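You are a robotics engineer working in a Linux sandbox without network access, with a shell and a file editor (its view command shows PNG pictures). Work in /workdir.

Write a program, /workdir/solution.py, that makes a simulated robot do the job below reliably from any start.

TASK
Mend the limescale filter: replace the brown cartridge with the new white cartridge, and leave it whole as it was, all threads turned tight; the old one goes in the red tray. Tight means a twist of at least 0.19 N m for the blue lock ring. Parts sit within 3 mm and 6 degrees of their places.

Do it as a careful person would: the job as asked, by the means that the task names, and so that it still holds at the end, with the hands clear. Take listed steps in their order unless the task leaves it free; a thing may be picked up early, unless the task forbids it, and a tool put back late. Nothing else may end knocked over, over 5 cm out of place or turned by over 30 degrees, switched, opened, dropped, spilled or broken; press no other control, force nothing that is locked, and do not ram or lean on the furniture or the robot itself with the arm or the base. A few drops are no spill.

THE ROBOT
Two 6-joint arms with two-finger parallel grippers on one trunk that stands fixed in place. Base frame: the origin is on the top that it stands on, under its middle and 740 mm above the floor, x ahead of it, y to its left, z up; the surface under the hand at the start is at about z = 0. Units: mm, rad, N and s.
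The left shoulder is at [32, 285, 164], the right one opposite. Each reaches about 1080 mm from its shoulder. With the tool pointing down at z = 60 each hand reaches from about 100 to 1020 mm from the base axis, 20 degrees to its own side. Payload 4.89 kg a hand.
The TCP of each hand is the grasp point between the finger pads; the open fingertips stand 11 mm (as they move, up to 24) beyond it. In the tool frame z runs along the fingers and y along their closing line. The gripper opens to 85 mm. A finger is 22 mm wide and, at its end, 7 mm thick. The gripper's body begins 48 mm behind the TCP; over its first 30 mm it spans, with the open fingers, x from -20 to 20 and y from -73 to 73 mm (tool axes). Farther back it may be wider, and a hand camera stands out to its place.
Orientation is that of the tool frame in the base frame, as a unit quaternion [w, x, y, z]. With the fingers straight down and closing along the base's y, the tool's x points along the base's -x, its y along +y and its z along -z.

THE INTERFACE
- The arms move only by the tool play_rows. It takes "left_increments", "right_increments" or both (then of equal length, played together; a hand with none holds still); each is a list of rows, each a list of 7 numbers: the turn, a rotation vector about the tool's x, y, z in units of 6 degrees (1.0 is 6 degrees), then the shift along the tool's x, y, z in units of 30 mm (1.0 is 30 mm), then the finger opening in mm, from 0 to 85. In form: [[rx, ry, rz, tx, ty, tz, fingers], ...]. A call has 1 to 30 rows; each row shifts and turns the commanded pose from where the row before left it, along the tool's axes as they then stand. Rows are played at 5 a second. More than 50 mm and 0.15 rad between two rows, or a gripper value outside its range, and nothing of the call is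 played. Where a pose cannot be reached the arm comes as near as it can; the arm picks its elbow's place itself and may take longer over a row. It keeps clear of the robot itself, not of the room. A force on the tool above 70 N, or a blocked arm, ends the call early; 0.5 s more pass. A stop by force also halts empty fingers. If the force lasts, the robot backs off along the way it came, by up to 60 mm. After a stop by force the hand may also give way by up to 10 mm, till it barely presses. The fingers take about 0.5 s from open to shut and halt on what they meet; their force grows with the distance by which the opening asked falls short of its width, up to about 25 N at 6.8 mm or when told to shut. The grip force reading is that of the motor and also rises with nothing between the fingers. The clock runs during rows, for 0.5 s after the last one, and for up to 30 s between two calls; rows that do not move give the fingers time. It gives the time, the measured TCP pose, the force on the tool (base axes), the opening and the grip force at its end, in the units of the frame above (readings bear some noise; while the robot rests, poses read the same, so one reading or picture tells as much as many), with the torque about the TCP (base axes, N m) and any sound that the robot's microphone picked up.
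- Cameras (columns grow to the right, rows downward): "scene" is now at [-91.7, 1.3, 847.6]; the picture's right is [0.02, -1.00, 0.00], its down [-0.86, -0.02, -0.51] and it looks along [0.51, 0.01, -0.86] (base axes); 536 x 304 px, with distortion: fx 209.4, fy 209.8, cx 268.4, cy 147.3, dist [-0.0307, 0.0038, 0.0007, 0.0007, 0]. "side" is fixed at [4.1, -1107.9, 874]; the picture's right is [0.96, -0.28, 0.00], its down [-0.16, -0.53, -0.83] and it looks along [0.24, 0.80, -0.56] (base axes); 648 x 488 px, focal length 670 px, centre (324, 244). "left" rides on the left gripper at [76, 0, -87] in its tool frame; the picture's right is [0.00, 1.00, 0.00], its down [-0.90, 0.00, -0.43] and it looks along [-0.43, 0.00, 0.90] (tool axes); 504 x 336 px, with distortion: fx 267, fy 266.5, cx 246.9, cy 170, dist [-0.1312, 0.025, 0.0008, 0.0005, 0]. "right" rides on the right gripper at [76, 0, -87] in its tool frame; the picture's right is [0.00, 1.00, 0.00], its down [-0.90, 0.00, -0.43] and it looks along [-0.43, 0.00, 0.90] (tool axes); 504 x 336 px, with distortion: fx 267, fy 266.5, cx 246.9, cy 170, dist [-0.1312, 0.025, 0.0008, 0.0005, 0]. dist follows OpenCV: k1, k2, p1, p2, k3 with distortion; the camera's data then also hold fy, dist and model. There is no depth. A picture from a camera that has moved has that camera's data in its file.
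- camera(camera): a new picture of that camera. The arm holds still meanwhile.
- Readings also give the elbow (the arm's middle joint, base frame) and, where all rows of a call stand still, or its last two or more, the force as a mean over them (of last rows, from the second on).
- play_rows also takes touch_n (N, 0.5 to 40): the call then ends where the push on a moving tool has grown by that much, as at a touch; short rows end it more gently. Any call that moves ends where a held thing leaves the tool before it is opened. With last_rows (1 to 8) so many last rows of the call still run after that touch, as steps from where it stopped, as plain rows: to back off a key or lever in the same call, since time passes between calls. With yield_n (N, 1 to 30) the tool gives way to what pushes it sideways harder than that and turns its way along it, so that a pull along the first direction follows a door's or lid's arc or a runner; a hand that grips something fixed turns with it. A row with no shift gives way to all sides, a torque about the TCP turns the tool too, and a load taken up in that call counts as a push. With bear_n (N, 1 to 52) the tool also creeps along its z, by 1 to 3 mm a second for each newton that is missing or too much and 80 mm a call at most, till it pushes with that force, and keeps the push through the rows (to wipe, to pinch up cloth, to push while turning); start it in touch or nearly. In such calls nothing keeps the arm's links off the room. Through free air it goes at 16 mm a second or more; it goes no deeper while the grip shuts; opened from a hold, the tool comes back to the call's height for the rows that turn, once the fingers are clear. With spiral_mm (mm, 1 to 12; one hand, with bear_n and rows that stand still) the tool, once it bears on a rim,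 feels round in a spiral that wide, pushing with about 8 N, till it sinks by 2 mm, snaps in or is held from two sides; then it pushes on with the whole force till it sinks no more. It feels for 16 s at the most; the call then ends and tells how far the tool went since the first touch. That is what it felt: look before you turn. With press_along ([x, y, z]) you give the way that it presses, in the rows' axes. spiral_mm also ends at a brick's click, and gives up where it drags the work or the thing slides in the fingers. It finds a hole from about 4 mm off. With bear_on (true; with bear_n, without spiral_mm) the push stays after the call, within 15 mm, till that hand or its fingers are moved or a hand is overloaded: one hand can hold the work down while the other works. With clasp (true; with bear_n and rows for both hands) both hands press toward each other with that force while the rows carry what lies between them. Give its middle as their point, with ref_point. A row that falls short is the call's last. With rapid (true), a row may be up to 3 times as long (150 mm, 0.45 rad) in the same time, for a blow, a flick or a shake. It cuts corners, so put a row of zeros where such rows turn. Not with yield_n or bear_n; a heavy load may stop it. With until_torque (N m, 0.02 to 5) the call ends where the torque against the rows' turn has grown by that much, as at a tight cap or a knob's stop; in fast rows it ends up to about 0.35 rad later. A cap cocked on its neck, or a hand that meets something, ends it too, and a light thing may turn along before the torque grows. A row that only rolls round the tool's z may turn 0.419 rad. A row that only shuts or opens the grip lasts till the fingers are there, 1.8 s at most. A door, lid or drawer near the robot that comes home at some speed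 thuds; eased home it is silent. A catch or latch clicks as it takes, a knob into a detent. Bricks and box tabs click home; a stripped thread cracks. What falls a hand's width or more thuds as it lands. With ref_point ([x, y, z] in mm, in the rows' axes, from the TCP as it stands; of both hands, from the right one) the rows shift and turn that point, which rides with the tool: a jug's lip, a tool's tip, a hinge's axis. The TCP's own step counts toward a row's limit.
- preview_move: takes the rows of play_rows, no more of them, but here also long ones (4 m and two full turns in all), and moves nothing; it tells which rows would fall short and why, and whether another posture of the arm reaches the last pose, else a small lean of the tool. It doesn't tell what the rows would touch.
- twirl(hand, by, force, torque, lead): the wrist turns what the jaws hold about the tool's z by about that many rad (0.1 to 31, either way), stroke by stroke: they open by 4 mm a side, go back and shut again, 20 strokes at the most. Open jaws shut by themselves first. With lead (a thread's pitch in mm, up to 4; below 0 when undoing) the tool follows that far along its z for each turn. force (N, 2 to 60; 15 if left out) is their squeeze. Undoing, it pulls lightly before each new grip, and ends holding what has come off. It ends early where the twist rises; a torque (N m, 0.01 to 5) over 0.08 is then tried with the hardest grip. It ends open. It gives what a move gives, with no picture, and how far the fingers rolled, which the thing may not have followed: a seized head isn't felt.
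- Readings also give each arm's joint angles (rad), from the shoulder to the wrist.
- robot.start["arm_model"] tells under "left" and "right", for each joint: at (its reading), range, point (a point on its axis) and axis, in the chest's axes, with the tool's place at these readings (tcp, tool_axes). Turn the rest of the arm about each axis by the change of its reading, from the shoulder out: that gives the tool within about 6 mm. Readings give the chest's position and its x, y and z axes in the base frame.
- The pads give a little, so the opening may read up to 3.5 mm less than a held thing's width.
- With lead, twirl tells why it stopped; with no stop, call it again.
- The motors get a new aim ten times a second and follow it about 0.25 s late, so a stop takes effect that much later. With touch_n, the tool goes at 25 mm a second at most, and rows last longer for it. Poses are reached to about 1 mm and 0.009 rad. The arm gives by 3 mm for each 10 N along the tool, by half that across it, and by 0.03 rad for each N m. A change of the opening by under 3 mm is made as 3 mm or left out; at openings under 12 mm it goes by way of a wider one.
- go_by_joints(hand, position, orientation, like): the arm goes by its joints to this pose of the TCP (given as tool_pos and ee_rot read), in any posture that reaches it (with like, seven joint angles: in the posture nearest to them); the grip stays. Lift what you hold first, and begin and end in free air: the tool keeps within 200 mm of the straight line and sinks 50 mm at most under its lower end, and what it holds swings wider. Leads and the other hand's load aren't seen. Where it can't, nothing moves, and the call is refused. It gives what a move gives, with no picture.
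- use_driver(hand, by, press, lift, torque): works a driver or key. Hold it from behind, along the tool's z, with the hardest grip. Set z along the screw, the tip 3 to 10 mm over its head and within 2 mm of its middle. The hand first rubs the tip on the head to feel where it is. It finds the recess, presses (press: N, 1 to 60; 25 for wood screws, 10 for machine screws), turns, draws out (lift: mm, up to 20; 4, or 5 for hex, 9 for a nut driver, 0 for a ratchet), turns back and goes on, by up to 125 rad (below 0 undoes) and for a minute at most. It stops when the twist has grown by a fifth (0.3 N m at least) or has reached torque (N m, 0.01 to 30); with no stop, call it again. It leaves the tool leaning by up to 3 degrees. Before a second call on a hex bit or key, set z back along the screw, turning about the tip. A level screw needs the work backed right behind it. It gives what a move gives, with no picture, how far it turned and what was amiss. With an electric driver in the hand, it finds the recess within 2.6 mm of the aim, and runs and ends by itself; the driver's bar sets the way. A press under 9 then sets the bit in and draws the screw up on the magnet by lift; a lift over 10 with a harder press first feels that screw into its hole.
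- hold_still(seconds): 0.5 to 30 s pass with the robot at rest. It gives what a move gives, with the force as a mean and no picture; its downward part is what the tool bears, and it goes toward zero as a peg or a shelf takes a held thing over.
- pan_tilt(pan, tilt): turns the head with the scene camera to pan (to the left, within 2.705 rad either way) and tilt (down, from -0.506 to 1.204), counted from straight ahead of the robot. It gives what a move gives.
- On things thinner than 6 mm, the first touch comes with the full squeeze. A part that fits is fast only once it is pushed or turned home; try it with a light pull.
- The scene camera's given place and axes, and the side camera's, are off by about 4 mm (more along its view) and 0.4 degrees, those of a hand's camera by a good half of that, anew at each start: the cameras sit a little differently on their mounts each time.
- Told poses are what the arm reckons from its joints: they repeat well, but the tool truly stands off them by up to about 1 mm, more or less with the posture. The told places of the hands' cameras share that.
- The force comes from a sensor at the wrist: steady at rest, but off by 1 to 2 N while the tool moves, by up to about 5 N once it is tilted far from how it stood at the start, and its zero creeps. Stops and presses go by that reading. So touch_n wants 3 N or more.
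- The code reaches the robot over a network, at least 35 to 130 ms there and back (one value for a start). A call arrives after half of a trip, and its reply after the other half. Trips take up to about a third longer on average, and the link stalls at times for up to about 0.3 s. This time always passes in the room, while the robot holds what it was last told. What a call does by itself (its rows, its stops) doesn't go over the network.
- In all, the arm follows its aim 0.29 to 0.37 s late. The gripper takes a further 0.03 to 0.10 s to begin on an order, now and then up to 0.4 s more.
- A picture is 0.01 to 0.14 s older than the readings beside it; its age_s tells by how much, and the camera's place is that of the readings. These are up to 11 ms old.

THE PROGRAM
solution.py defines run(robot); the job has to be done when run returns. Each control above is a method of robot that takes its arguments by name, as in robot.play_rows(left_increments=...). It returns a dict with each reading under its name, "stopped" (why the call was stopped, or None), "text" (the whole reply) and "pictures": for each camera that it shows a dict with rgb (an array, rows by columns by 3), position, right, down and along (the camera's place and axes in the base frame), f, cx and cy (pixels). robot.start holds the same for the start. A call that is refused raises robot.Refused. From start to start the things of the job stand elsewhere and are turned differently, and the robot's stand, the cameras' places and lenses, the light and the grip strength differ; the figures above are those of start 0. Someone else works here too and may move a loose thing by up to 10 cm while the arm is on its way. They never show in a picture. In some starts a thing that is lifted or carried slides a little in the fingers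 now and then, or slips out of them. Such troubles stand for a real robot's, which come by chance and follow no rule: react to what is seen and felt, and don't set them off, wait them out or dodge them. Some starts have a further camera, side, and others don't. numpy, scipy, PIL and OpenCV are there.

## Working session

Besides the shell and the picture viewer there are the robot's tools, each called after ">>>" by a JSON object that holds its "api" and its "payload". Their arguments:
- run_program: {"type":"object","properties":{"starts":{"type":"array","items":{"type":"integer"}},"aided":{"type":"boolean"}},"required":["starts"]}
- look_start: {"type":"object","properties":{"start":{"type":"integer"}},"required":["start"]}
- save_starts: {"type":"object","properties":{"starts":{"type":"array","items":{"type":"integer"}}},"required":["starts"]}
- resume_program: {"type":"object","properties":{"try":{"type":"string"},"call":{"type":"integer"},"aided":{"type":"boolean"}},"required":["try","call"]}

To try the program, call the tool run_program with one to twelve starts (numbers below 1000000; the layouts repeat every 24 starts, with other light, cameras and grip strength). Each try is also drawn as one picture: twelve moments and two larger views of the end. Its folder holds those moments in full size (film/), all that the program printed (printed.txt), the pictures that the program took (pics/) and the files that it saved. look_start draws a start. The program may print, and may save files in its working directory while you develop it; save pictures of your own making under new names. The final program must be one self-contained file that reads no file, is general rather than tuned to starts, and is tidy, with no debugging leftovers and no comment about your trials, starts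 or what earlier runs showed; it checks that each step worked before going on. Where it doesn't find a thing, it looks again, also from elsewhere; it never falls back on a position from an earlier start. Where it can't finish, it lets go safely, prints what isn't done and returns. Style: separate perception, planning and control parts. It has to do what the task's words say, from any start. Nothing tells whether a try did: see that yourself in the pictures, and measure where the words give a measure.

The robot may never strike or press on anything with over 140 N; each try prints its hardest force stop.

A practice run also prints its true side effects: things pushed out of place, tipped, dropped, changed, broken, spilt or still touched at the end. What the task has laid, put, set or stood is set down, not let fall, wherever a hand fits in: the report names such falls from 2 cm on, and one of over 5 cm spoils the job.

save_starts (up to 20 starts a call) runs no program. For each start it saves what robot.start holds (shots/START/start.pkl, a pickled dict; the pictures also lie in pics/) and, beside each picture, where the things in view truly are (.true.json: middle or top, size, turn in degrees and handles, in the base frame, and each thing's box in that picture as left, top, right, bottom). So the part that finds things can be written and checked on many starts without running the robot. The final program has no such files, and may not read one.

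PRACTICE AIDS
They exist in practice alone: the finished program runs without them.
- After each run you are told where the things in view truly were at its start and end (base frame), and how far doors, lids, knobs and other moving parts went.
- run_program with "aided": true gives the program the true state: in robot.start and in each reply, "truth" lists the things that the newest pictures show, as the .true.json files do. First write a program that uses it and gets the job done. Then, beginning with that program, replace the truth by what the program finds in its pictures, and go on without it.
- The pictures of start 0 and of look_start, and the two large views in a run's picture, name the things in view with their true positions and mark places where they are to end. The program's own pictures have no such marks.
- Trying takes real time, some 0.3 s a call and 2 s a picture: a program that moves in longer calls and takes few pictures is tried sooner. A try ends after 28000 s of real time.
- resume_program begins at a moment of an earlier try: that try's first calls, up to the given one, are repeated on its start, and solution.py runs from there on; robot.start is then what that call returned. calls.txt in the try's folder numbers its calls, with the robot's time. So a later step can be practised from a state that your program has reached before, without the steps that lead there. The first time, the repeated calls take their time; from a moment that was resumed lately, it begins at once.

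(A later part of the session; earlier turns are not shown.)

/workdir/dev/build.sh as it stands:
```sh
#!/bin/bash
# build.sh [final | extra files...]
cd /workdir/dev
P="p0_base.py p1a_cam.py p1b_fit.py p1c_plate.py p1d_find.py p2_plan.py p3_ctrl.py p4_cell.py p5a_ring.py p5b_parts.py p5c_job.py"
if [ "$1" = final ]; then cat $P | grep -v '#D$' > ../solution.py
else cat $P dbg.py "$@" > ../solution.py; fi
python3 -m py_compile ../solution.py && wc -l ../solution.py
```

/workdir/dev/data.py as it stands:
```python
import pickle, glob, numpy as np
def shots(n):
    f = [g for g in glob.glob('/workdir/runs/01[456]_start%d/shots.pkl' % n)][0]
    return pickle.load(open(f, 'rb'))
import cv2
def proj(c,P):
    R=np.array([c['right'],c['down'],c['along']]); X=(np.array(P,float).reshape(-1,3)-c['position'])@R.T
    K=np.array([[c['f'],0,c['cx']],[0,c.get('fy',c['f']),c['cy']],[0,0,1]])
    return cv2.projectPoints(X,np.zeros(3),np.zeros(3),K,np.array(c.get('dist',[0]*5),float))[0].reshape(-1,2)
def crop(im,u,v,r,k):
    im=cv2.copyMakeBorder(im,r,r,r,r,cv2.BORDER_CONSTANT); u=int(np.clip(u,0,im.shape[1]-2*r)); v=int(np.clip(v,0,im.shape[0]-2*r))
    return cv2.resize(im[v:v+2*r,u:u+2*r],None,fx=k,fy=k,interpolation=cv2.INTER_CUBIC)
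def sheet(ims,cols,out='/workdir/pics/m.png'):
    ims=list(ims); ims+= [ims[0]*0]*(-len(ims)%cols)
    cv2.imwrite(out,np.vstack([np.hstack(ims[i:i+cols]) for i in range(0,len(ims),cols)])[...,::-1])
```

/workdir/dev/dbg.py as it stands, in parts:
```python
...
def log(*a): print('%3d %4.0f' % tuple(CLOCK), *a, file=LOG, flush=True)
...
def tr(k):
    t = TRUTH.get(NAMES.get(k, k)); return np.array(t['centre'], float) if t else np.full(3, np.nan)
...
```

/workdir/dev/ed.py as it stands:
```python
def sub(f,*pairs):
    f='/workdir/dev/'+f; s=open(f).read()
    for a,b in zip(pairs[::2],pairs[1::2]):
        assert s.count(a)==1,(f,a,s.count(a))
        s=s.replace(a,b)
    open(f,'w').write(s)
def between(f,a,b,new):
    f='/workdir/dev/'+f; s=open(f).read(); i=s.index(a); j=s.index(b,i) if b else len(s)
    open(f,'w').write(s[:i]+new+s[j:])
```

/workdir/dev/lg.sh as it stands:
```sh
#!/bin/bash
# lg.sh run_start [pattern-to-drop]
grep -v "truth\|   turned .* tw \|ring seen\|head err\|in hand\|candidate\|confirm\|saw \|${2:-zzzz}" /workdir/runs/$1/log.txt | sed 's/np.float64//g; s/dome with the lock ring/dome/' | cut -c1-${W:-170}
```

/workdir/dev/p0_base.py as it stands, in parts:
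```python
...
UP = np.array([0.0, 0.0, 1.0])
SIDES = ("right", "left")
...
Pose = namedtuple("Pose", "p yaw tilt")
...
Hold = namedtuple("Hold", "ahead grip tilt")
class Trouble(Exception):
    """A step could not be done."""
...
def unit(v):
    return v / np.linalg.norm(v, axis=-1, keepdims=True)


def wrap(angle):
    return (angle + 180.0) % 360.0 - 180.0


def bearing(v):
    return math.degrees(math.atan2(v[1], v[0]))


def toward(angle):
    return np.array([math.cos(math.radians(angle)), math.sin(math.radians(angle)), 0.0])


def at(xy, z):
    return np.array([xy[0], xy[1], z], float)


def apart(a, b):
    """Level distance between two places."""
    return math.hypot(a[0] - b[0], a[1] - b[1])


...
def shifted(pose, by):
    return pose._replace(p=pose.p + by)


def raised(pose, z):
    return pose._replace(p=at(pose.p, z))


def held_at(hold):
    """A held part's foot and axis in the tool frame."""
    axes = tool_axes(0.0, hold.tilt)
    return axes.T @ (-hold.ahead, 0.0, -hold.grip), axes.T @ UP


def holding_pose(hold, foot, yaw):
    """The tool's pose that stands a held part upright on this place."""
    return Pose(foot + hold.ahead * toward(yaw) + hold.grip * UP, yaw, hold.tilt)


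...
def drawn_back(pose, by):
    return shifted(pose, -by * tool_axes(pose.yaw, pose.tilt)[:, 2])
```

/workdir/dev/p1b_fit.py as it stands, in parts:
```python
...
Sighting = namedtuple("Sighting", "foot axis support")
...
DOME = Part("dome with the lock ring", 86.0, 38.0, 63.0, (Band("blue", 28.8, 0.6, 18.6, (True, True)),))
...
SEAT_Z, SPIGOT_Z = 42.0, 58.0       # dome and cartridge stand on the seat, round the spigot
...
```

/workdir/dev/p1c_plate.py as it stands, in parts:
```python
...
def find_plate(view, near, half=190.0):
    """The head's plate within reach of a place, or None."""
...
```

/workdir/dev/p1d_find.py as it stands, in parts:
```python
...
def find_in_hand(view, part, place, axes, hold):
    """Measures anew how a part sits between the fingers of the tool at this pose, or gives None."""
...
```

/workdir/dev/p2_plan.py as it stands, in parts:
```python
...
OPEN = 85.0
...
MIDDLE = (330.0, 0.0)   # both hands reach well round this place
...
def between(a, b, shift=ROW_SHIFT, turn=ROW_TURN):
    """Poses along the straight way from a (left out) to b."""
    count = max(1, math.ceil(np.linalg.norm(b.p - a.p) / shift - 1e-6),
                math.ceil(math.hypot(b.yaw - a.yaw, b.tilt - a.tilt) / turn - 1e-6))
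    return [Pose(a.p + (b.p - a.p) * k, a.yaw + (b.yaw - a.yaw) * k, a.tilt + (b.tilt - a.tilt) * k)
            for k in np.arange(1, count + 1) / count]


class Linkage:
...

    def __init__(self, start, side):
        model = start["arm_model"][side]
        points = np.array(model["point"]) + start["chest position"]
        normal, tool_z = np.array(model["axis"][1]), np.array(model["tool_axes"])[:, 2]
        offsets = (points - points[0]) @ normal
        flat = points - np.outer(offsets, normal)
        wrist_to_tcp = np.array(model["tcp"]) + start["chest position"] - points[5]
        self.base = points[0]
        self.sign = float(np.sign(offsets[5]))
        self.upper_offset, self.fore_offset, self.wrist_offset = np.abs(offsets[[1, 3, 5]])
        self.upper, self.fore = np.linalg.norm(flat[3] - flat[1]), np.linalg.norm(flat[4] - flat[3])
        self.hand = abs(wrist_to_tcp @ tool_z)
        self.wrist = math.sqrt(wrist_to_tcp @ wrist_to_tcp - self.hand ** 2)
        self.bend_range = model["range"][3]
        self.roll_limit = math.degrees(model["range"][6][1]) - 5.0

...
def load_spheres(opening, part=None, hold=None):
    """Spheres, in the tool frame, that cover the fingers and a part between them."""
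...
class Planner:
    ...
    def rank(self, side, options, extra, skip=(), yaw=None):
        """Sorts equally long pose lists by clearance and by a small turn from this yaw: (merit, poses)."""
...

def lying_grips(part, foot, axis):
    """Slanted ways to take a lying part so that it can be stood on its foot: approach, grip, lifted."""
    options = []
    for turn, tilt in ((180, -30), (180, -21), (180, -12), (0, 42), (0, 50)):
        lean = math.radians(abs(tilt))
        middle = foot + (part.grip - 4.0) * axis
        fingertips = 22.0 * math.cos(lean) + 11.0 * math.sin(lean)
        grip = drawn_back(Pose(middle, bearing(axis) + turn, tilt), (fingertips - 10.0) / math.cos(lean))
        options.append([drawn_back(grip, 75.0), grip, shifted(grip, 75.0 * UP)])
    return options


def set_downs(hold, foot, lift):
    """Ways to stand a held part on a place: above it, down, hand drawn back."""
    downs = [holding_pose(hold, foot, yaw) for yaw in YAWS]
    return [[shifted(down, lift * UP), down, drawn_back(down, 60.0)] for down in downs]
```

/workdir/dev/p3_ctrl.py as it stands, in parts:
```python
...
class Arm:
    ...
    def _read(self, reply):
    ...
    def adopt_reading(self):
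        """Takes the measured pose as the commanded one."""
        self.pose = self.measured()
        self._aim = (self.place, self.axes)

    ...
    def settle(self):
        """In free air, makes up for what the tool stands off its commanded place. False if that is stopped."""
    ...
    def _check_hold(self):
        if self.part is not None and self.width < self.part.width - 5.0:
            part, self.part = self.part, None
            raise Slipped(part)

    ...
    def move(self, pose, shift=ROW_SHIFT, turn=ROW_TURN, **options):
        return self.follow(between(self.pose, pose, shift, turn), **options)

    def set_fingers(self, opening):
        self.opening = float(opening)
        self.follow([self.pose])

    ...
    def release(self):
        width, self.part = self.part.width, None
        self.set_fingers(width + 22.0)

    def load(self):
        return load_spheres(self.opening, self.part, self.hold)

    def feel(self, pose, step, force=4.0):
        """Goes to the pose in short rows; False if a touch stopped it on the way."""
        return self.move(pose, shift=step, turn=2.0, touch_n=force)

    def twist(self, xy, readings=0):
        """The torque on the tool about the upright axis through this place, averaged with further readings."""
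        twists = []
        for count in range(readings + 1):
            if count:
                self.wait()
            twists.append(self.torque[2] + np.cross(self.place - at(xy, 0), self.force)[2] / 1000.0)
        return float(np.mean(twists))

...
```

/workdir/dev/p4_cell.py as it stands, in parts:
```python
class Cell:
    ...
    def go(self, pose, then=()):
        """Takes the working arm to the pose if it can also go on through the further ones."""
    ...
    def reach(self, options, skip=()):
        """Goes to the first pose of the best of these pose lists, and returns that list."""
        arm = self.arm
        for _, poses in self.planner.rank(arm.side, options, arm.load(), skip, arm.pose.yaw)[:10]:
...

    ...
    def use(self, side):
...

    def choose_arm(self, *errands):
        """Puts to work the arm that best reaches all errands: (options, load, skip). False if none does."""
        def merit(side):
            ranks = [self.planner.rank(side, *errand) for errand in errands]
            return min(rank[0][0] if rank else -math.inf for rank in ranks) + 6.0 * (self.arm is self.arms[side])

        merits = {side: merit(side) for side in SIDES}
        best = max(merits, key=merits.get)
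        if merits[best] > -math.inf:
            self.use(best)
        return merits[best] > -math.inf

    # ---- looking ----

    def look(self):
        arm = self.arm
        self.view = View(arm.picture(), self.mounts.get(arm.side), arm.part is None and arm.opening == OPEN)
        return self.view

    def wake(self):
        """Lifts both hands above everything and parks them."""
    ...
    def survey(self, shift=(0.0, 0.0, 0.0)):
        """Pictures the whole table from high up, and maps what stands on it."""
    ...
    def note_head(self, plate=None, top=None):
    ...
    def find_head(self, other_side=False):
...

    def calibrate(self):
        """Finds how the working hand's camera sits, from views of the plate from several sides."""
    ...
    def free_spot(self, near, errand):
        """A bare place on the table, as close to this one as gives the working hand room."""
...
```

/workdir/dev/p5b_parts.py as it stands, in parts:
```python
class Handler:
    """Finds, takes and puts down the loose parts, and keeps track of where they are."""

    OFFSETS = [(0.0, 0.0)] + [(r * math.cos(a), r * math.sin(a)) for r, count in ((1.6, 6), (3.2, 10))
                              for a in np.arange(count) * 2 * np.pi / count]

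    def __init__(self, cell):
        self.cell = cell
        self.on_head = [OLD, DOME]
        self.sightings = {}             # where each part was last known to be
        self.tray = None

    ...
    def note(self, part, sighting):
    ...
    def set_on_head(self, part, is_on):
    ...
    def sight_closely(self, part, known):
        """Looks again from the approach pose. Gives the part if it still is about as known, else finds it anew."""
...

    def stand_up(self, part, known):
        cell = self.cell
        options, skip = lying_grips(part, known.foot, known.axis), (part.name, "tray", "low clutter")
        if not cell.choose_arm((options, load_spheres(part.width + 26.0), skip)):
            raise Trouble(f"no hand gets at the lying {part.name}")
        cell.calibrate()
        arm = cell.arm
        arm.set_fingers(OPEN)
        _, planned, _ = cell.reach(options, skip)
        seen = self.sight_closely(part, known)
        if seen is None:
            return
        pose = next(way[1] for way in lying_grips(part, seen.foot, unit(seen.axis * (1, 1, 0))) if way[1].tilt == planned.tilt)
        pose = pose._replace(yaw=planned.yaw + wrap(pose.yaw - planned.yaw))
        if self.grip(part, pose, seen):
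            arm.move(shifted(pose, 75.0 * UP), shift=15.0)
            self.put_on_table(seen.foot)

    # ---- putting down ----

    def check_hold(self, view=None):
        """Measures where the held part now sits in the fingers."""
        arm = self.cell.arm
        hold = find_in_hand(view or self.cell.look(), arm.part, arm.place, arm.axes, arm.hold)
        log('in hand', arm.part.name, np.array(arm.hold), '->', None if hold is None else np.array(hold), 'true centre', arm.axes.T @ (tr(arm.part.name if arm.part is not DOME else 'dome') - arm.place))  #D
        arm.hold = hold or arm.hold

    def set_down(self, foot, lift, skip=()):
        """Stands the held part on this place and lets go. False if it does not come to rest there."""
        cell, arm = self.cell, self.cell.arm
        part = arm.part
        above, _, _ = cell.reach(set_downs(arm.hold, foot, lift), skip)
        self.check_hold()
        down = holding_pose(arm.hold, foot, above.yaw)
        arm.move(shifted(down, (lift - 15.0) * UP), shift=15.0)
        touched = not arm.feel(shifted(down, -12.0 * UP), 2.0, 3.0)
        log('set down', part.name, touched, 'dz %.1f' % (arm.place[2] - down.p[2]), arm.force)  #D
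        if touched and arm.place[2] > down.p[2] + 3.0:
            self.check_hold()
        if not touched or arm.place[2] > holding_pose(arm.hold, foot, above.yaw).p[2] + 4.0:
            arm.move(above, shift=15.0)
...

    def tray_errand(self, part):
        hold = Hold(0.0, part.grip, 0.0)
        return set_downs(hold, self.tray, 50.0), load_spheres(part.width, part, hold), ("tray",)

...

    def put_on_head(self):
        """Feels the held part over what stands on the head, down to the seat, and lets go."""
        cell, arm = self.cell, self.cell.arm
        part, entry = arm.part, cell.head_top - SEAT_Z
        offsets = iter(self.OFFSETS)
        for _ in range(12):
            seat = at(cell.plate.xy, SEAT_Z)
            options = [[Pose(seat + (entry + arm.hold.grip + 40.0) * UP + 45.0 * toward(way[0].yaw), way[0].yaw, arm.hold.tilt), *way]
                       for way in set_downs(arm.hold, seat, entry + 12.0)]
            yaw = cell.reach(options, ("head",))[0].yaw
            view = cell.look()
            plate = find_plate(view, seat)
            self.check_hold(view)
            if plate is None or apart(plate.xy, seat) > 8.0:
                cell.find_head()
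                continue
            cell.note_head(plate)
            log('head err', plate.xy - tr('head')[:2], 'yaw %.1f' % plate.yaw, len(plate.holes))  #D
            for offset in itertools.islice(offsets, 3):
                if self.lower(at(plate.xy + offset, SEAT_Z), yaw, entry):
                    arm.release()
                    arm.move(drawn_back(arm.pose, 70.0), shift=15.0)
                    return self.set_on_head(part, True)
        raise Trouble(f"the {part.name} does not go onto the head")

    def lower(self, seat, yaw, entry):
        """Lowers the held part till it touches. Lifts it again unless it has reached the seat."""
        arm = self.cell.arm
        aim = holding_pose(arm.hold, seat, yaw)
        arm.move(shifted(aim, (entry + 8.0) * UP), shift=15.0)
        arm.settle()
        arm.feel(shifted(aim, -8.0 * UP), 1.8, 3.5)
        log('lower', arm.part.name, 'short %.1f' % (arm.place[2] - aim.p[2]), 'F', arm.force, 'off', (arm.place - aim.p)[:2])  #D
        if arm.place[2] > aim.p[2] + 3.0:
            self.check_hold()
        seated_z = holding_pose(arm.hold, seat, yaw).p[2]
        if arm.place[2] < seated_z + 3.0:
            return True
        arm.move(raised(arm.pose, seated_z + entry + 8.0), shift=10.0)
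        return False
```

```bash
cd /workdir/dev; python3 - <<'E'
from ed import *
between('p2_plan.py','def lying_grips','def set_downs','''def lying_grips(part, foot, axis, slanted):
    """Ways to take a lying part: approach, grip, lifted. Slanted ones let it be stood on its foot."""
    options = []
    for turn, tilt in ((180, -30), (180, -21), (180, -12), (0, 42), (0, 50)) if slanted else ((0, 0), (180, 0)):
        lean = math.radians(abs(tilt))
        middle = foot + (part.grip - 4.0 if slanted else part.length / 2) * axis
        fingertips = 22.0 * math.cos(lean) + 11.0 * math.sin(lean)
        grip = drawn_back(Pose(middle, bearing(axis) + turn, tilt), (fingertips - 10.0) / math.cos(lean))
        options.append([drawn_back(grip, 75.0), grip, shifted(grip, 75.0 * UP)])
    return options


''')
between('p5b_parts.py','    OFFSETS =','    def __init__','')
between('p5b_parts.py','    def stand_up(','    def tray_errand','''    def stand_up(self, part, known):
        """Stands a lying part on its foot. Where there is no room for that grip, lays it in the open instead."""
        cell = self.cell
        skip = (part.name, "tray", "low clutter")
        for slanted in (True, False):
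            options = lying_grips(part, known.foot, known.axis, slanted)
            if cell.choose_arm((options, load_spheres(part.width + 26.0), skip), least=8.0 if slanted else 0.0):
                break
        else:
            raise Trouble(f"no hand gets at the lying {part.name}")
        cell.calibrate()
        arm = cell.arm
        arm.set_fingers(OPEN)
        _, planned, _ = cell.reach(options, skip)
        seen = self.sight_closely(part, known)
        if seen is None:
            return
        pose = min((way[1] for way in lying_grips(part, seen.foot, unit(seen.axis * (1, 1, 0)), slanted)),
                   key=lambda pose: abs(pose.tilt - planned.tilt) + abs(wrap(pose.yaw - planned.yaw)))
        pose = pose._replace(yaw=planned.yaw + wrap(pose.yaw - planned.yaw))
        if self.grip(part, pose, seen):
            arm.move(shifted(pose, 75.0 * UP), shift=15.0)
            if slanted:
                self.put_on_table(seen.foot)
            else:
                self.put_on_table(MIDDLE, lying=True)

    # ---- putting down ----

    def check_hold(self, view=None):
        """Measures whether the held part has slid or swung in the fingers."""
        arm = self.cell.arm
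        hold = find_in_hand(view or self.cell.look(), arm.part, arm.place, arm.axes, arm.hold)
        log('in hand', arm.part.name, np.array(arm.hold), '->', None if hold is None else np.array(hold), 'true centre', arm.axes.T @ (tr(arm.part.name if arm.part is not DOME else 'dome') - arm.place))  #D
        if hold is not None and np.linalg.norm(held_at(hold)[0] - held_at(arm.hold)[0]) > 2.5:
            log('   hold changed', np.array(arm.hold), np.array(hold))  #D
            arm.hold = hold

    def stance(self, lying):
        """The hold by which the tool is placed: that of the held part, or one that leaves it on its side."""
        return Hold(0.0, self.cell.arm.part.width / 2 + 12.0, 0.0) if lying else self.cell.arm.hold

    def set_down(self, place, lift, skip=(), lying=False):
        """Lowers the held part onto this place and lets go. False if it does not come to rest there."""
        cell, arm = self.cell, self.cell.arm
        part = arm.part
        above, _, _ = cell.reach(set_downs(self.stance(lying), place, lift), skip)
        self.check_hold()
        down = holding_pose(self.stance(lying), place, above.yaw)
        arm.move(shifted(down, (lift - 15.0) * UP), shift=15.0)
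        touched = not arm.feel(shifted(down, -12.0 * UP), 2.0, 3.0)
        log('set down', part.name, touched, 'dz %.1f' % (arm.place[2] - down.p[2]), arm.force)  #D
        if touched and arm.place[2] > down.p[2] + 3.0:
            self.check_hold()
        if not touched or arm.place[2] > holding_pose(self.stance(lying), place, above.yaw).p[2] + (9.0 if lying else 4.5):
            arm.move(above, shift=15.0)
            return False
        foot, axis = held_at(arm.hold)
        self.note(part, Sighting(arm.place + arm.axes @ foot, arm.axes @ axis, 0.0))
        arm.release()
        arm.move(drawn_back(arm.pose, 60.0), shift=15.0)
        return True

    def put_on_table(self, near, lying=False):
        cell, arm = self.cell, self.cell.arm

        def errand(spot):
            return set_downs(self.stance(lying), spot, 40.0), arm.load()

        for spot in itertools.islice(cell.free_spot(near, errand), 6):
            log('spot', spot)  #D
            if self.set_down(spot, 40.0, lying=lying):
                return
        raise Trouble(f"there is no free place for the {arm.part.name}")

''')
between('p5b_parts.py','    def put_on_head(',None,'''    def put_on_head(self):
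        """Feels the held part over what stands on the head, down to the seat, and lets go."""
        cell, arm = self.cell, self.cell.arm
        part, entry = arm.part, cell.head_top - SEAT_Z
        for _ in range(6):
            seat = at(cell.plate.xy, SEAT_Z)
            options = [[Pose(seat + (entry + arm.hold.grip + 40.0) * UP + 45.0 * toward(way[0].yaw), way[0].yaw, arm.hold.tilt), *way]
                       for way in set_downs(arm.hold, seat, entry + 12.0)]
            yaw = cell.reach(options, ("head",))[0].yaw
            view = cell.look()
            plate = find_plate(view, seat)
            self.check_hold(view)
            if plate is None or apart(plate.xy, seat) > 8.0:
                cell.find_head()
                continue
            cell.note_head(plate)
            log('head err', plate.xy - tr('head')[:2], 'yaw %.1f' % plate.yaw, len(plate.holes))  #D
            if self.lower(at(plate.xy, SEAT_Z), yaw, entry):
                arm.release()
                arm.move(drawn_back(arm.pose, 70.0), shift=15.0)
                return self.set_on_head(part, True)
        raise Trouble(f"the {part.name} does not go onto the head")

    def lower(self, seat, yaw, entry):
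        """Lowers the held part, working it past the rims that it meets. Lifts it again unless it reaches the seat."""
        arm = self.cell.arm

        def seated():
            return holding_pose(arm.hold, seat, yaw)

        def gap():
            return arm.place[2] - seated().p[2]

        arm.move(shifted(seated(), (entry + 8.0) * UP), shift=15.0)
        arm.settle()
        arm.feel(shifted(seated(), -8.0 * UP), 1.8, 3.5)
        log('lower', arm.part.name, 'short %.1f' % gap(), 'F', arm.force)  #D
        if gap() > 2.0:
            arm.feel(shifted(seated(), -8.0 * UP), 1.8, 5.0)
            log('   again short %.1f' % gap(), 'F', arm.force)  #D
        for _ in range(3):
            if gap() > 2.5:
                self.check_hold()
            if gap() > 2.5:
                arm.work_down()
                log('   spiral short %.1f' % gap(), 'F', arm.force, 'off', (arm.place - seated().p)[:2], arm.reply['stopped'])  #D
        if gap() > 2.5:
            arm.move(raised(arm.pose, seated().p[2] + entry + 8.0), shift=10.0)
            return False
        return True
''')
sub('p3_ctrl.py','''    def twist(self, xy''','''    def work_down(self):
        """Bears down lightly, and feels round in a small spiral till the held part sinks."""
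        self._read(self.robot.play_rows(**{self.side + "_increments": [[0.0] * 6 + [self.opening]]}, bear_n=8.0,
                                        spiral_mm=4.0, press_along=[float(v) for v in -self.axes[2]]))
        self.adopt_reading()
        self._check_hold()

    def twist(self, xy''')
between('p4_cell.py','    def choose_arm(','    # ---- looking','''    def choose_arm(self, *errands, least=-math.inf):
        """Puts to work the arm that best reaches all errands: (options, load, skip). False if none has that merit."""
        def merit(side):
            ranks = [self.planner.rank(side, *errand) for errand in errands]
            return min(rank[0][0] if rank else -math.inf for rank in ranks)

        merits = {side: merit(side) for side in SIDES}
        able = [side for side in SIDES if merits[side] > least]
        if able:
            self.use(max(able, key=lambda side: merits[side] + 6.0 * (self.arm is self.arms[side])))
        return bool(able)

''')
sub('p5b_parts.py','least=8.0 if slanted else 0.0','least=8.0 if slanted else -math.inf')
E
./build.sh
```

```text
1815 ../solution.py
```

>>> {"api": "run_program", "payload": {"starts": [2,3,20,14], "aided": true}}

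```text
start 2: the program ran to its end; ended at 513 s after 341 calls; force stops 0; side effects: none; picture: runs/021_start2/film.png
truly, at the start (base frame, mm): limescale filter head middle [244.0, 21.0, 29.0], turned -117.0 degrees; white cartridge middle [185.0, 265.0, 14.0], turned 147.0 degrees; clear filter dome middle [244.0, 21.0, 85.0], turned -117.0 degrees; blue lock ring middle [244.0, 21.0, 52.0], turned -117.0 degrees; brown cartridge middle [244.0, 21.0, 80.0], turned -117.0 degrees; scale scrap top [92.0, -193.0, 4.0], turned -121.0 degrees; limescale filter leaflet middle [416.0, -358.0, 133.0], turned -90.0 degrees; blue pyjama top middle [399.0, 418.0, 23.0], its own corners (two of the hem, then the upper outer ends) [[310.0, 398.0, 2.0], [380.0, 339.0, 15.0], [454.0, 330.0, 11.0], [364.0, 519.0, 1.0]], the middle of its top edge [506.0, 384.0, 14.0], 24% lying open
truly, at the end (base frame, mm): limescale filter head middle [245.0, 22.0, 29.0], turned -117.0 degrees; white cartridge middle [185.0, 265.0, 14.0], turned 147.0 degrees; clear filter dome middle [357.0, -43.0, 43.0], turned -118.0 degrees; blue lock ring middle [357.0, -43.0, 10.0], turned -48.0 degrees; brown cartridge middle [92.0, -194.0, 42.0], turned -117.0 degrees; scale scrap top [92.0, -193.0, 4.0], turned -121.0 degrees; damp guest towel middle [-48.0, -822.0, 35.0], its own corners [[43.0, -791.0, 23.0], [-56.0, -736.0, 23.0], [-206.0, -914.0, 23.0], [49.0, -928.0, 24.0]], 49% lying open
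Stopped: the right hand finds no way to [200. 285. 102.]. Not done: fit the white cartridge, put the dome back, tighten the lock ring, clear the hands.

start 3: the program ran to its end; ended at 399 s after 262 calls; force stops 0; side effects: none; picture: runs/021_start3/film.png
truly, at the start (base frame, mm): limescale filter head middle [174.0, 39.0, 29.0], turned -67.0 degrees; white cartridge middle [220.0, 312.0, 14.0], turned 27.0 degrees; clear filter dome middle [174.0, 39.0, 85.0], turned -67.0 degrees; blue lock ring middle [174.0, 39.0, 52.0], turned -67.0 degrees; brown cartridge middle [174.0, 39.0, 80.0], turned -67.0 degrees; scale scrap top [275.0, -156.0, 4.0], turned -60.0 degrees; blue pyjama top middle [499.0, 468.0, 23.0], its own corners (two of the hem, then the upper outer ends) [[410.0, 448.0, 2.0], [480.0, 389.0, 15.0], [554.0, 380.0, 11.0], [464.0, 569.0, 1.0]], the middle of its top edge [606.0, 434.0, 14.0], 24% lying open; limescale filter leaflet middle [542.0, -322.0, 133.0], turned -96.0 degrees; red tray middle [275.0, -156.0, 15.0], turned -60.0 degrees
truly, at the end (base frame, mm): limescale filter head middle [174.0, 38.0, 29.0], turned -66.0 degrees; white cartridge middle [220.0, 312.0, 14.0], turned 27.0 degrees; clear filter dome middle [174.0, 39.0, 85.0], turned -66.0 degrees; blue lock ring middle [174.0, 39.0, 57.0], turned -1.0 degrees; brown cartridge middle [174.0, 38.0, 80.0], turned -66.0 degrees; scale scrap top [275.0, -156.0, 4.0], turned -60.0 degrees; muddy handkerchief middle [-303.0, -732.0, 21.0], its own corners [[-183.0, -652.0, 21.0], [-376.0, -612.0, 21.0], [-417.0, -807.0, 21.0], [-224.0, -847.0, 21.0]], 100% lying open; damp guest towel middle [52.0, -772.0, 35.0], its own corners [[143.0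, -741.0, 23.0], [44.0, -686.0, 23.0], [-106.0, -864.0, 23.0], [149.0, -878.0, 24.0]], 49% lying open
Stopped: no hand gets at the dome with the lock ring. Not done: set the dome aside, put the brown cartridge in the red tray, fit the white cartridge, put the dome back, tighten the lock ring, clear the hands.

start 20: the program ran to its end; ended at 573 s after 401 calls; force stops 0; side effects: scale old on the floor; scale old was dropped, not set down; picture: runs/021_start20/film.png
truly, at the start (base frame, mm): limescale filter head middle [250.0, 23.0, 29.0], turned -106.0 degrees; white cartridge middle [112.0, 113.0, 14.0], turned 161.0 degrees; clear filter dome middle [250.0, 23.0, 85.0], turned -106.0 degrees; blue lock ring middle [250.0, 23.0, 52.0], turned -106.0 degrees; brown cartridge middle [250.0, 23.0, 80.0], turned -106.0 degrees; scale scrap top [229.0, -335.0, 4.0], turned -122.0 degrees; limescale filter leaflet middle [464.0, -360.0, 133.0], turned -96.0 degrees; blue pyjama top middle [449.0, 368.0, 23.0], its own corners (two of the hem, then the upper outer ends) [[360.0, 348.0, 2.0], [430.0, 289.0, 15.0], [504.0, 280.0, 11.0], [414.0, 469.0, 1.0]], the middle of its top edge [556.0, 334.0, 14.0], 24% lying open; cartridge stand middle [177.0, 186.0, 10.0], turned -114.0 degrees
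truly, at the end (base frame, mm): limescale filter head middle [251.0, 24.0, 29.0], turned -106.0 degrees; white cartridge middle [112.0, 113.0, 14.0], turned 161.0 degrees; clear filter dome middle [382.0, 24.0, 43.0], turned -106.0 degrees; blue lock ring middle [381.0, 24.0, 10.0], turned -34.0 degrees; brown cartridge middle [768.0, 345.0, -702.0], turned 40.0 degrees; scale scrap top [229.0, -335.0, 4.0], turned -122.0 degrees; muddy handkerchief middle [-353.0, -832.0, 21.0], its own corners [[-233.0, -752.0, 21.0], [-426.0, -712.0, 21.0], [-467.0, -907.0, 21.0], [-274.0, -947.0, 21.0]], 100% lying open
truly, parts that move: cream guest box lid flap turns from 90 (shut) to 0 (open) degrees: 0 at the start, 0 to 0 on the way, 0 at the end
While clearing up: there is no free place for the brown cartridge.
Stopped: the red tray was not found. Not done: put the brown cartridge in the red tray, fit the white cartridge, put the dome back, tighten the lock ring, clear the hands.

start 14: the program ran to its end; ended at 398 s after 252 calls; force stops 0; side effects: none; picture: runs/021_start14/film.png
truly, at the start (base frame, mm): limescale filter head middle [77.0, -125.0, 29.0], turned 133.0 degrees; white cartridge middle [310.0, -118.0, 14.0], turned 40.0 degrees; clear filter dome middle [77.0, -125.0, 85.0], turned 133.0 degrees; blue lock ring middle [77.0, -125.0, 52.0], turned 133.0 degrees; brown cartridge middle [77.0, -125.0, 80.0], turned 133.0 degrees; scale scrap top [-4.0, 194.0, 4.0], turned 130.0 degrees; blue pyjama top middle [296.0, -506.0, 23.0], its own corners (two of the hem, then the upper outer ends) [[345.0, -430.0, 2.0], [254.0, -438.0, 15.0], [195.0, -484.0, 11.0], [393.0, -553.0, 1.0]], the middle of its top edge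 [197.0, -559.0, 14.0], 24% lying open; yellow soap middle [474.0, 57.0, 11.0], turned 144.0 degrees; cartridge stand middle [397.0, -164.0, 10.0], turned 129.0 degrees
truly, at the end (base frame, mm): limescale filter head middle [78.0, -126.0, 29.0], turned 133.0 degrees; white cartridge middle [310.0, -118.0, 14.0], turned 40.0 degrees; clear filter dome middle [78.0, -126.0, 85.0], turned 133.0 degrees; blue lock ring middle [78.0, -125.0, 57.0], turned -165.0 degrees; brown cartridge middle [78.0, -126.0, 80.0], turned 133.0 degrees; scale scrap top [-4.0, 194.0, 4.0], turned 130.0 degrees
While clearing up: the left arm cannot get out of the way.
Stopped: the left arm cannot get out of the way. Not done: set the dome aside, put the brown cartridge in the red tray, fit the white cartridge, put the dome back, tighten the lock ring, clear the hands.
```

```bash
cd /workdir; for s in 2 3 14; do echo "--- $s"; dev/lg.sh 021_start$s "settle" | tail -14; done; echo --- 20; sed -n '/== put the brown/,$p' runs/021_start20/log.txt | sed 's/np.float64//g' | cut -c1-190 | head -50
```

```text
--- 2
155  198    break 0.20 [-0.7  2.2  8.9]
249  361    pull 0.9
250  363 == set the dome aside
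262  378 gripped dome left w 37.2 yaw 75 [-0.2 63.7 -0.2] F [-0.4  0.9  0.6] off [ 0.4 -0.3  0.7]
264  384 spot [357.8 -43.4   0. ]
271  394 set down dome True dz -0.4 [-0.1  0.9  0.7]
273  396 == put the brown cartridge in the red tray
285  411 gripped brown cartridge left w 27.3 yaw 75 [-0.1 57.7 -0.2] F [0.1 0.4 0.4] off [-0.3  0.  -0.3]
297  429 set down brown cartridge True dz -0.1 [-0.4  0.8  0.4]
305  437 in tray? [  92.5 -192.7   38.7] [  92.4 -194.     4. ]
305  437 == fit the white cartridge
333  490 calibrated right 5 [1.83, -0.17, 2.73, 0.03, -0.16, -0.08] worst 0.33 err [-0.3 -0.6]
334  492    no way right Pose(p=array([205.3, 293.9, 100.1]), yaw=(236.60074012825137), tilt=-12)
334  492 TROUBLE the right hand finds no way to [200. 285. 102.]
--- 3
  0    0 == find the parts
108  141 found white cartridge Sighting(foot=array([238. , 275.8,  10.6]), axis=array([-0.5,  0.9,  0.1]), support=(0.75))
118  153 == undo the lock ring
155  211 calibrated right 5 [-2.13, 4.06, -2.45, 0.21, -0.01, -0.07] worst 0.73 err [-0.4 -0.9]
160  221 ring window right -75.0 30.0
167  230 F [-1.2  1.6 19.7] w 57.2
168  232    break 0.22 [-4.9  0.4 20.6]
254  380    pull 0.2
255  381 == set the dome aside
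255  381 TROUBLE no hand gets at the dome
--- 14
  0    0 == find the parts
117  153 found white cartridge Sighting(foot=array([ 332.1, -147. ,   11.5]), axis=array([-0.6,  0.8, -0. ]), support=(0.7155172413793104))
125  165 == undo the lock ring
148  199 calibrated left 5 [1.22, -0.55, -0.56, 0.06, 0.01, 0.07] worst 0.35 err [-0.  -0.3]
153  218 ring window left -67.5 37.5
160  228 F [ 0.6  2.3 17.7] w 57.2
161  230    break 0.43 [ 2.3 -3.2  8.1]
247  389    pull 0.8
248  390 == set the dome aside
249  392    no way left Pose(p=array([-187.4,  667.4,  400. ]), yaw=135.0, tilt=0.0)
250  395    no way left Pose(p=array([-187.4,  667.4,  400. ]), yaw=135.0, tilt=0.0)
250  395 TROUBLE the left arm cannot get out of the way
251  397    no way left Pose(p=array([-187.4,  667.4,  400. ]), yaw=135.0, tilt=0.0)
252  398    no way left Pose(p=array([-187.4,  667.4,  400. ]), yaw=135.0, tilt=0.0)
--- 20
290  394 == put the brown cartridge in the red tray
301  429       settle [1.8 1.7 1.8]
323  449 calibrated left 5 [0.76, 2.14, 3.29, -0.04, 0.03, 0.07] worst 0.38 err [ 1.5 -0.2]
329  454 head err [ 1.5 -0.1] yaw 74.0 4
335  463 gripped brown cartridge left w 27.5 yaw -15 [ 0.2 57.8 -0. ] F [-0.8 -0.3  0.6] off [ 0.  -0.4 -0.2]
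336  466       truth brown cartridge [252.0, 24.0, 100.0] yaw -106.0 tilt 0
337  467       truth brown cartridge [252.0, 24.0, 116.0] yaw -106.0 tilt 0
337  467    candidate red tray [ 230.7 -330.6   30. ]
337  467    candidate red tray [ 835.2 -282.8   30. ]
337  467    candidate red tray [836.6 278.1  30. ]
339  474       truth brown cartridge [824.0, 203.0, 190.0] yaw -106.0 tilt 0
340  475       truth brown cartridge [879.0, 268.0, 190.0] yaw -106.0 tilt 0
341  476       settle [-1.   1.6 -0.3]
342  477       truth brown cartridge [880.0, 265.0, 191.0] yaw -106.0 tilt 0
345  484       truth brown cartridge [676.0, 338.0, 300.0] yaw -133.0 tilt 0
346  486       truth brown cartridge [848.0, 233.0, 300.0] yaw -166.0 tilt 0
351  490       truth brown cartridge [796.0, 255.0, 299.0] yaw 119.0 tilt 0
356  499       truth brown cartridge [440.0, 419.0, 390.0] yaw -91.0 tilt 0
357  503       truth brown cartridge [804.0, 310.0, 390.0] yaw 44.0 tilt 0
358  503    candidate red tray [ 895.9 -206.5   30. ]
358  503 TROUBLE the red tray was not found
358  503 spot [804.9 309.7   0. ]
360  507       truth brown cartridge [804.0, 310.0, 78.0] yaw 44.0 tilt 0
361  507 in hand brown cartridge [ 0.2 57.8 -0. ] -> [-0.4 57.7  0.9] true centre [-1.   0.9 19.8]
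362  508       truth brown cartridge [803.0, 310.0, 63.0] yaw 44.0 tilt 0
363  513       truth brown cartridge [804.0, 310.0, 25.0] yaw 44.0 tilt 0
363  513 set down brown cartridge False dz -12.4 [-1.  -0.3 -0.8]
364  514       truth brown cartridge [803.0, 310.0, 78.0] yaw 44.0 tilt 0
364  514 spot [817.8 358.    0. ]
366  515       truth brown cartridge [816.0, 358.0, 78.0] yaw 44.0 tilt 0
367  515 in hand brown cartridge [ 0.2 57.8 -0. ] -> [-0.8 58.8  0.3] true centre [-0.5  0.5 20.1]
368  516       truth brown cartridge [817.0, 358.0, 63.0] yaw 44.0 tilt 0
369  521       truth brown cartridge [817.0, 358.0, 25.0] yaw 44.0 tilt 0
369  521 set down brown cartridge False dz -12.4 [-0.7  0.1 -0.8]
370  522       truth brown cartridge [816.0, 358.0, 78.0] yaw 44.0 tilt 0
370  522 spot [804.9 359.7   0. ]
372  523       truth brown cartridge [803.0, 360.0, 77.0] yaw 44.0 tilt 0
373  523 in hand brown cartridge [ 0.2 57.8 -0. ] -> [-0.4 57.8  0.7] true centre [-1.   1.3 19.4]
374  524       truth brown cartridge [803.0, 360.0, 63.0] yaw 44.0 tilt 0
375  529       truth brown cartridge [803.0, 360.0, 26.0] yaw 44.0 tilt 0
375  529 set down brown cartridge False dz -12.0 [-0.5 -0.2 -0.8]
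376  530       truth brown cartridge [803.0, 360.0, 78.0] yaw 44.0 tilt 0
376  530 spot [792. 358.   0.]
378  531       truth brown cartridge [790.0, 358.0, 78.0] yaw 44.0 tilt 0
379  531 in hand brown cartridge [ 0.2 57.8 -0. ] -> [-0.2 58.3  0.6] true centre [-1.   1.2 20. ]
380  532       truth brown cartridge [791.0, 358.0, 63.0] yaw 44.0 tilt 0
381  537       truth brown cartridge [791.0, 358.0, 25.0] yaw 44.0 tilt 0
381  537 set down brown cartridge False dz -12.4 [-0.8  0.2 -0.8]
382  538       truth brown cartridge [790.0, 358.0, 78.0] yaw 44.0 tilt 0
382  538 spot [779.9 353.    0. ]
```

View /workdir/runs/021_start20/film.png

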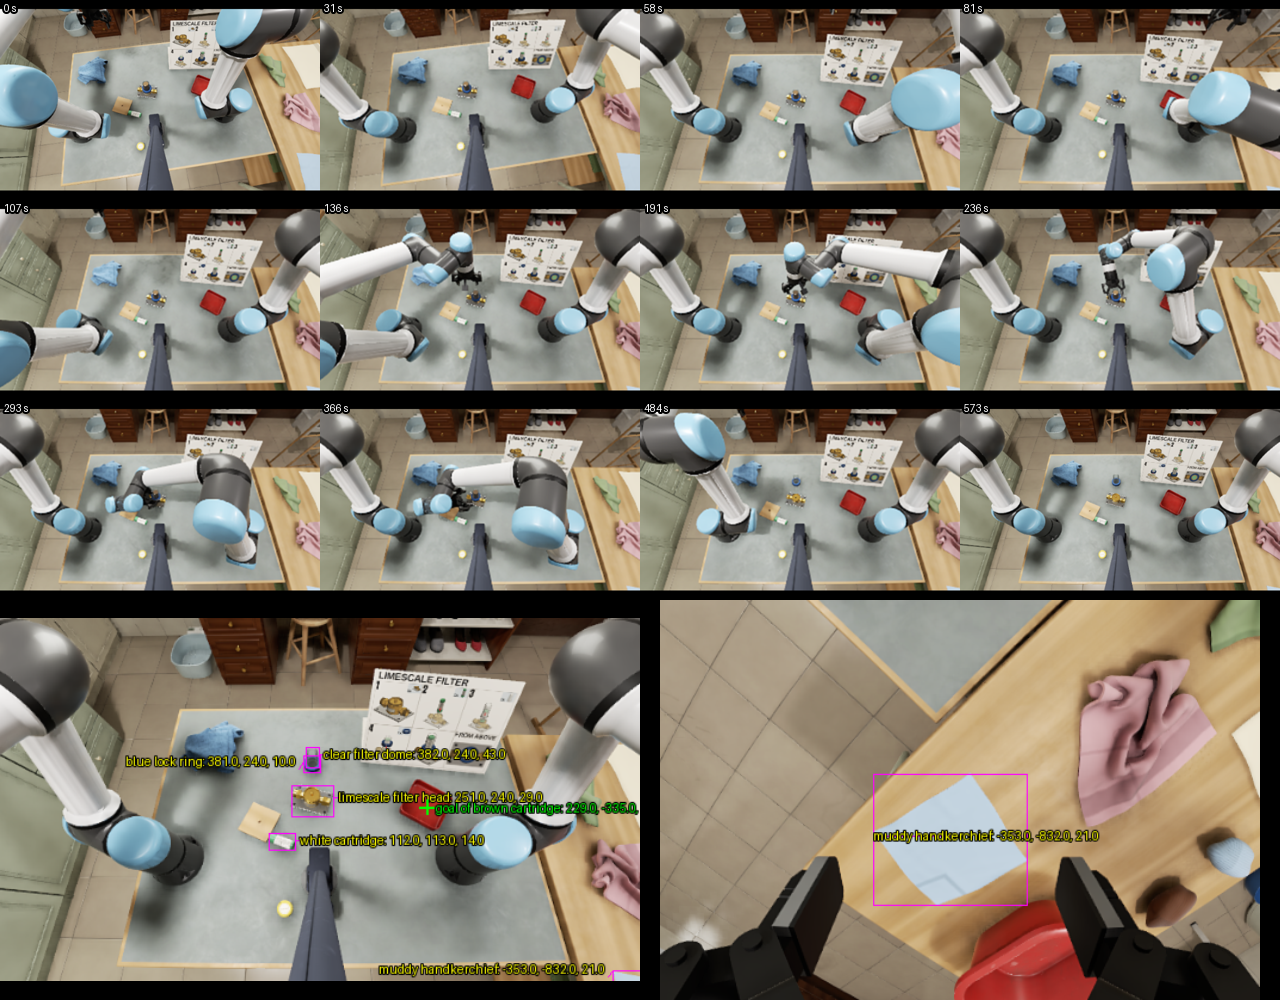

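```bash
cd /workdir; grep -v truth runs/021_start3/log.txt | sed 's/np.float64//g' | cut -c1-150 | head -14; cat > dev/t_m.py <<'E'
import sys,pickle; sys.path.insert(0,'/workdir/dev')
from see import *
ims=[]
for r in sys.argv[1:]:
    n=int(r.split('start')[1])%24; P,tops=pickle.load(open('/workdir/runs/%s/survey.pkl'%r,'rb'))
    im=np.zeros((330,430,3),np.uint8); k=.3
    def px(p): return (int(215-p[1]*k),int(235-p[0]*k))
    for p in P[::40]:
        if p[2]<12: cv2.circle(im,px(p),0,(45,45,45),-1)
    tops=tops[np.argsort(tops[:,2])]
    col=cv2.applyColorMap(np.clip(tops[:,2]/340*235+20,0,255).astype(np.uint8)[:,None],cv2.COLORMAP_TURBO)[:,0,::-1]
    for p,c in zip(tops,col): cv2.circle(im,px(p),2,tuple(int(x) for x in c),-1)
    S=shots(n); T={**S[0]['truth'],**S[-1]['truth']}
    if 'limescale filter leaflet' in T:
        t=T['limescale filter leaflet']; u=toward(t['yaw']); v=toward(t['yaw']+90)
        cv2.polylines(im,[np.array([px(at(t['centre'],0)+a*u+b*v) for a,b in((-210,-96),(210,-96),(210,96),(-210,96))])],True,(255,255,255))
    for key,c in (('limescale filter head',(255,255,0)),('white cartridge',(0,255,0)),('red tray',(255,0,0))): cv2.circle(im,px(T[key]['centre']),12,c)
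    for b in ((0,0),(60,420),(60,-420)): cv2.circle(im,px(b),20,(160,160,160))
    cv2.putText(im,r,(5,15),0,.5,(255,255,255)); ims.append(im)
sheet(ims,3)
E
python3 dev/t_m.py 021_start2 021_start3 021_start14 021_start20 019_start4 019_start3
```

```text
  0    0 == find the parts
 92  122    candidate filter head [185.9  -0.5  25. ]
102  135    confirm filter head [172.8  36.2] [170.8  38.4]
102  135    candidate white cartridge [235.1 278.3  45. ]
108  141    confirm white cartridge [234.7 278.7  12.6] [238.  275.8  10.6]
108  141 found white cartridge Sighting(foot=array([238. , 275.8,  10.6]), axis=array([-0.5,  0.9,  0.1]), support=(0.75))
108  141    candidate red tray [ 269.3 -158.6   30. ]
118  153    confirm red tray [ 273.6 -159.5   30. ] [ 271.6 -156.9   30. ]
118  153 == undo the lock ring
155  211 calibrated right 5 [-2.13, 4.06, -2.45, 0.21, -0.01, -0.07] worst 0.73 err [-0.4 -0.9]
160  221 ring window right -75.0 30.0
161  221    ring seen (array([-0.6, -1. ]), 'sup 0.71') axis err [-0.4 -0.9] plate (array([-0.6, -0.9]), 2, '0.1')
167  230 F [-1.2  1.6 19.7] w 57.2
168  232    break 0.22 [-4.9  0.4 20.6]
```

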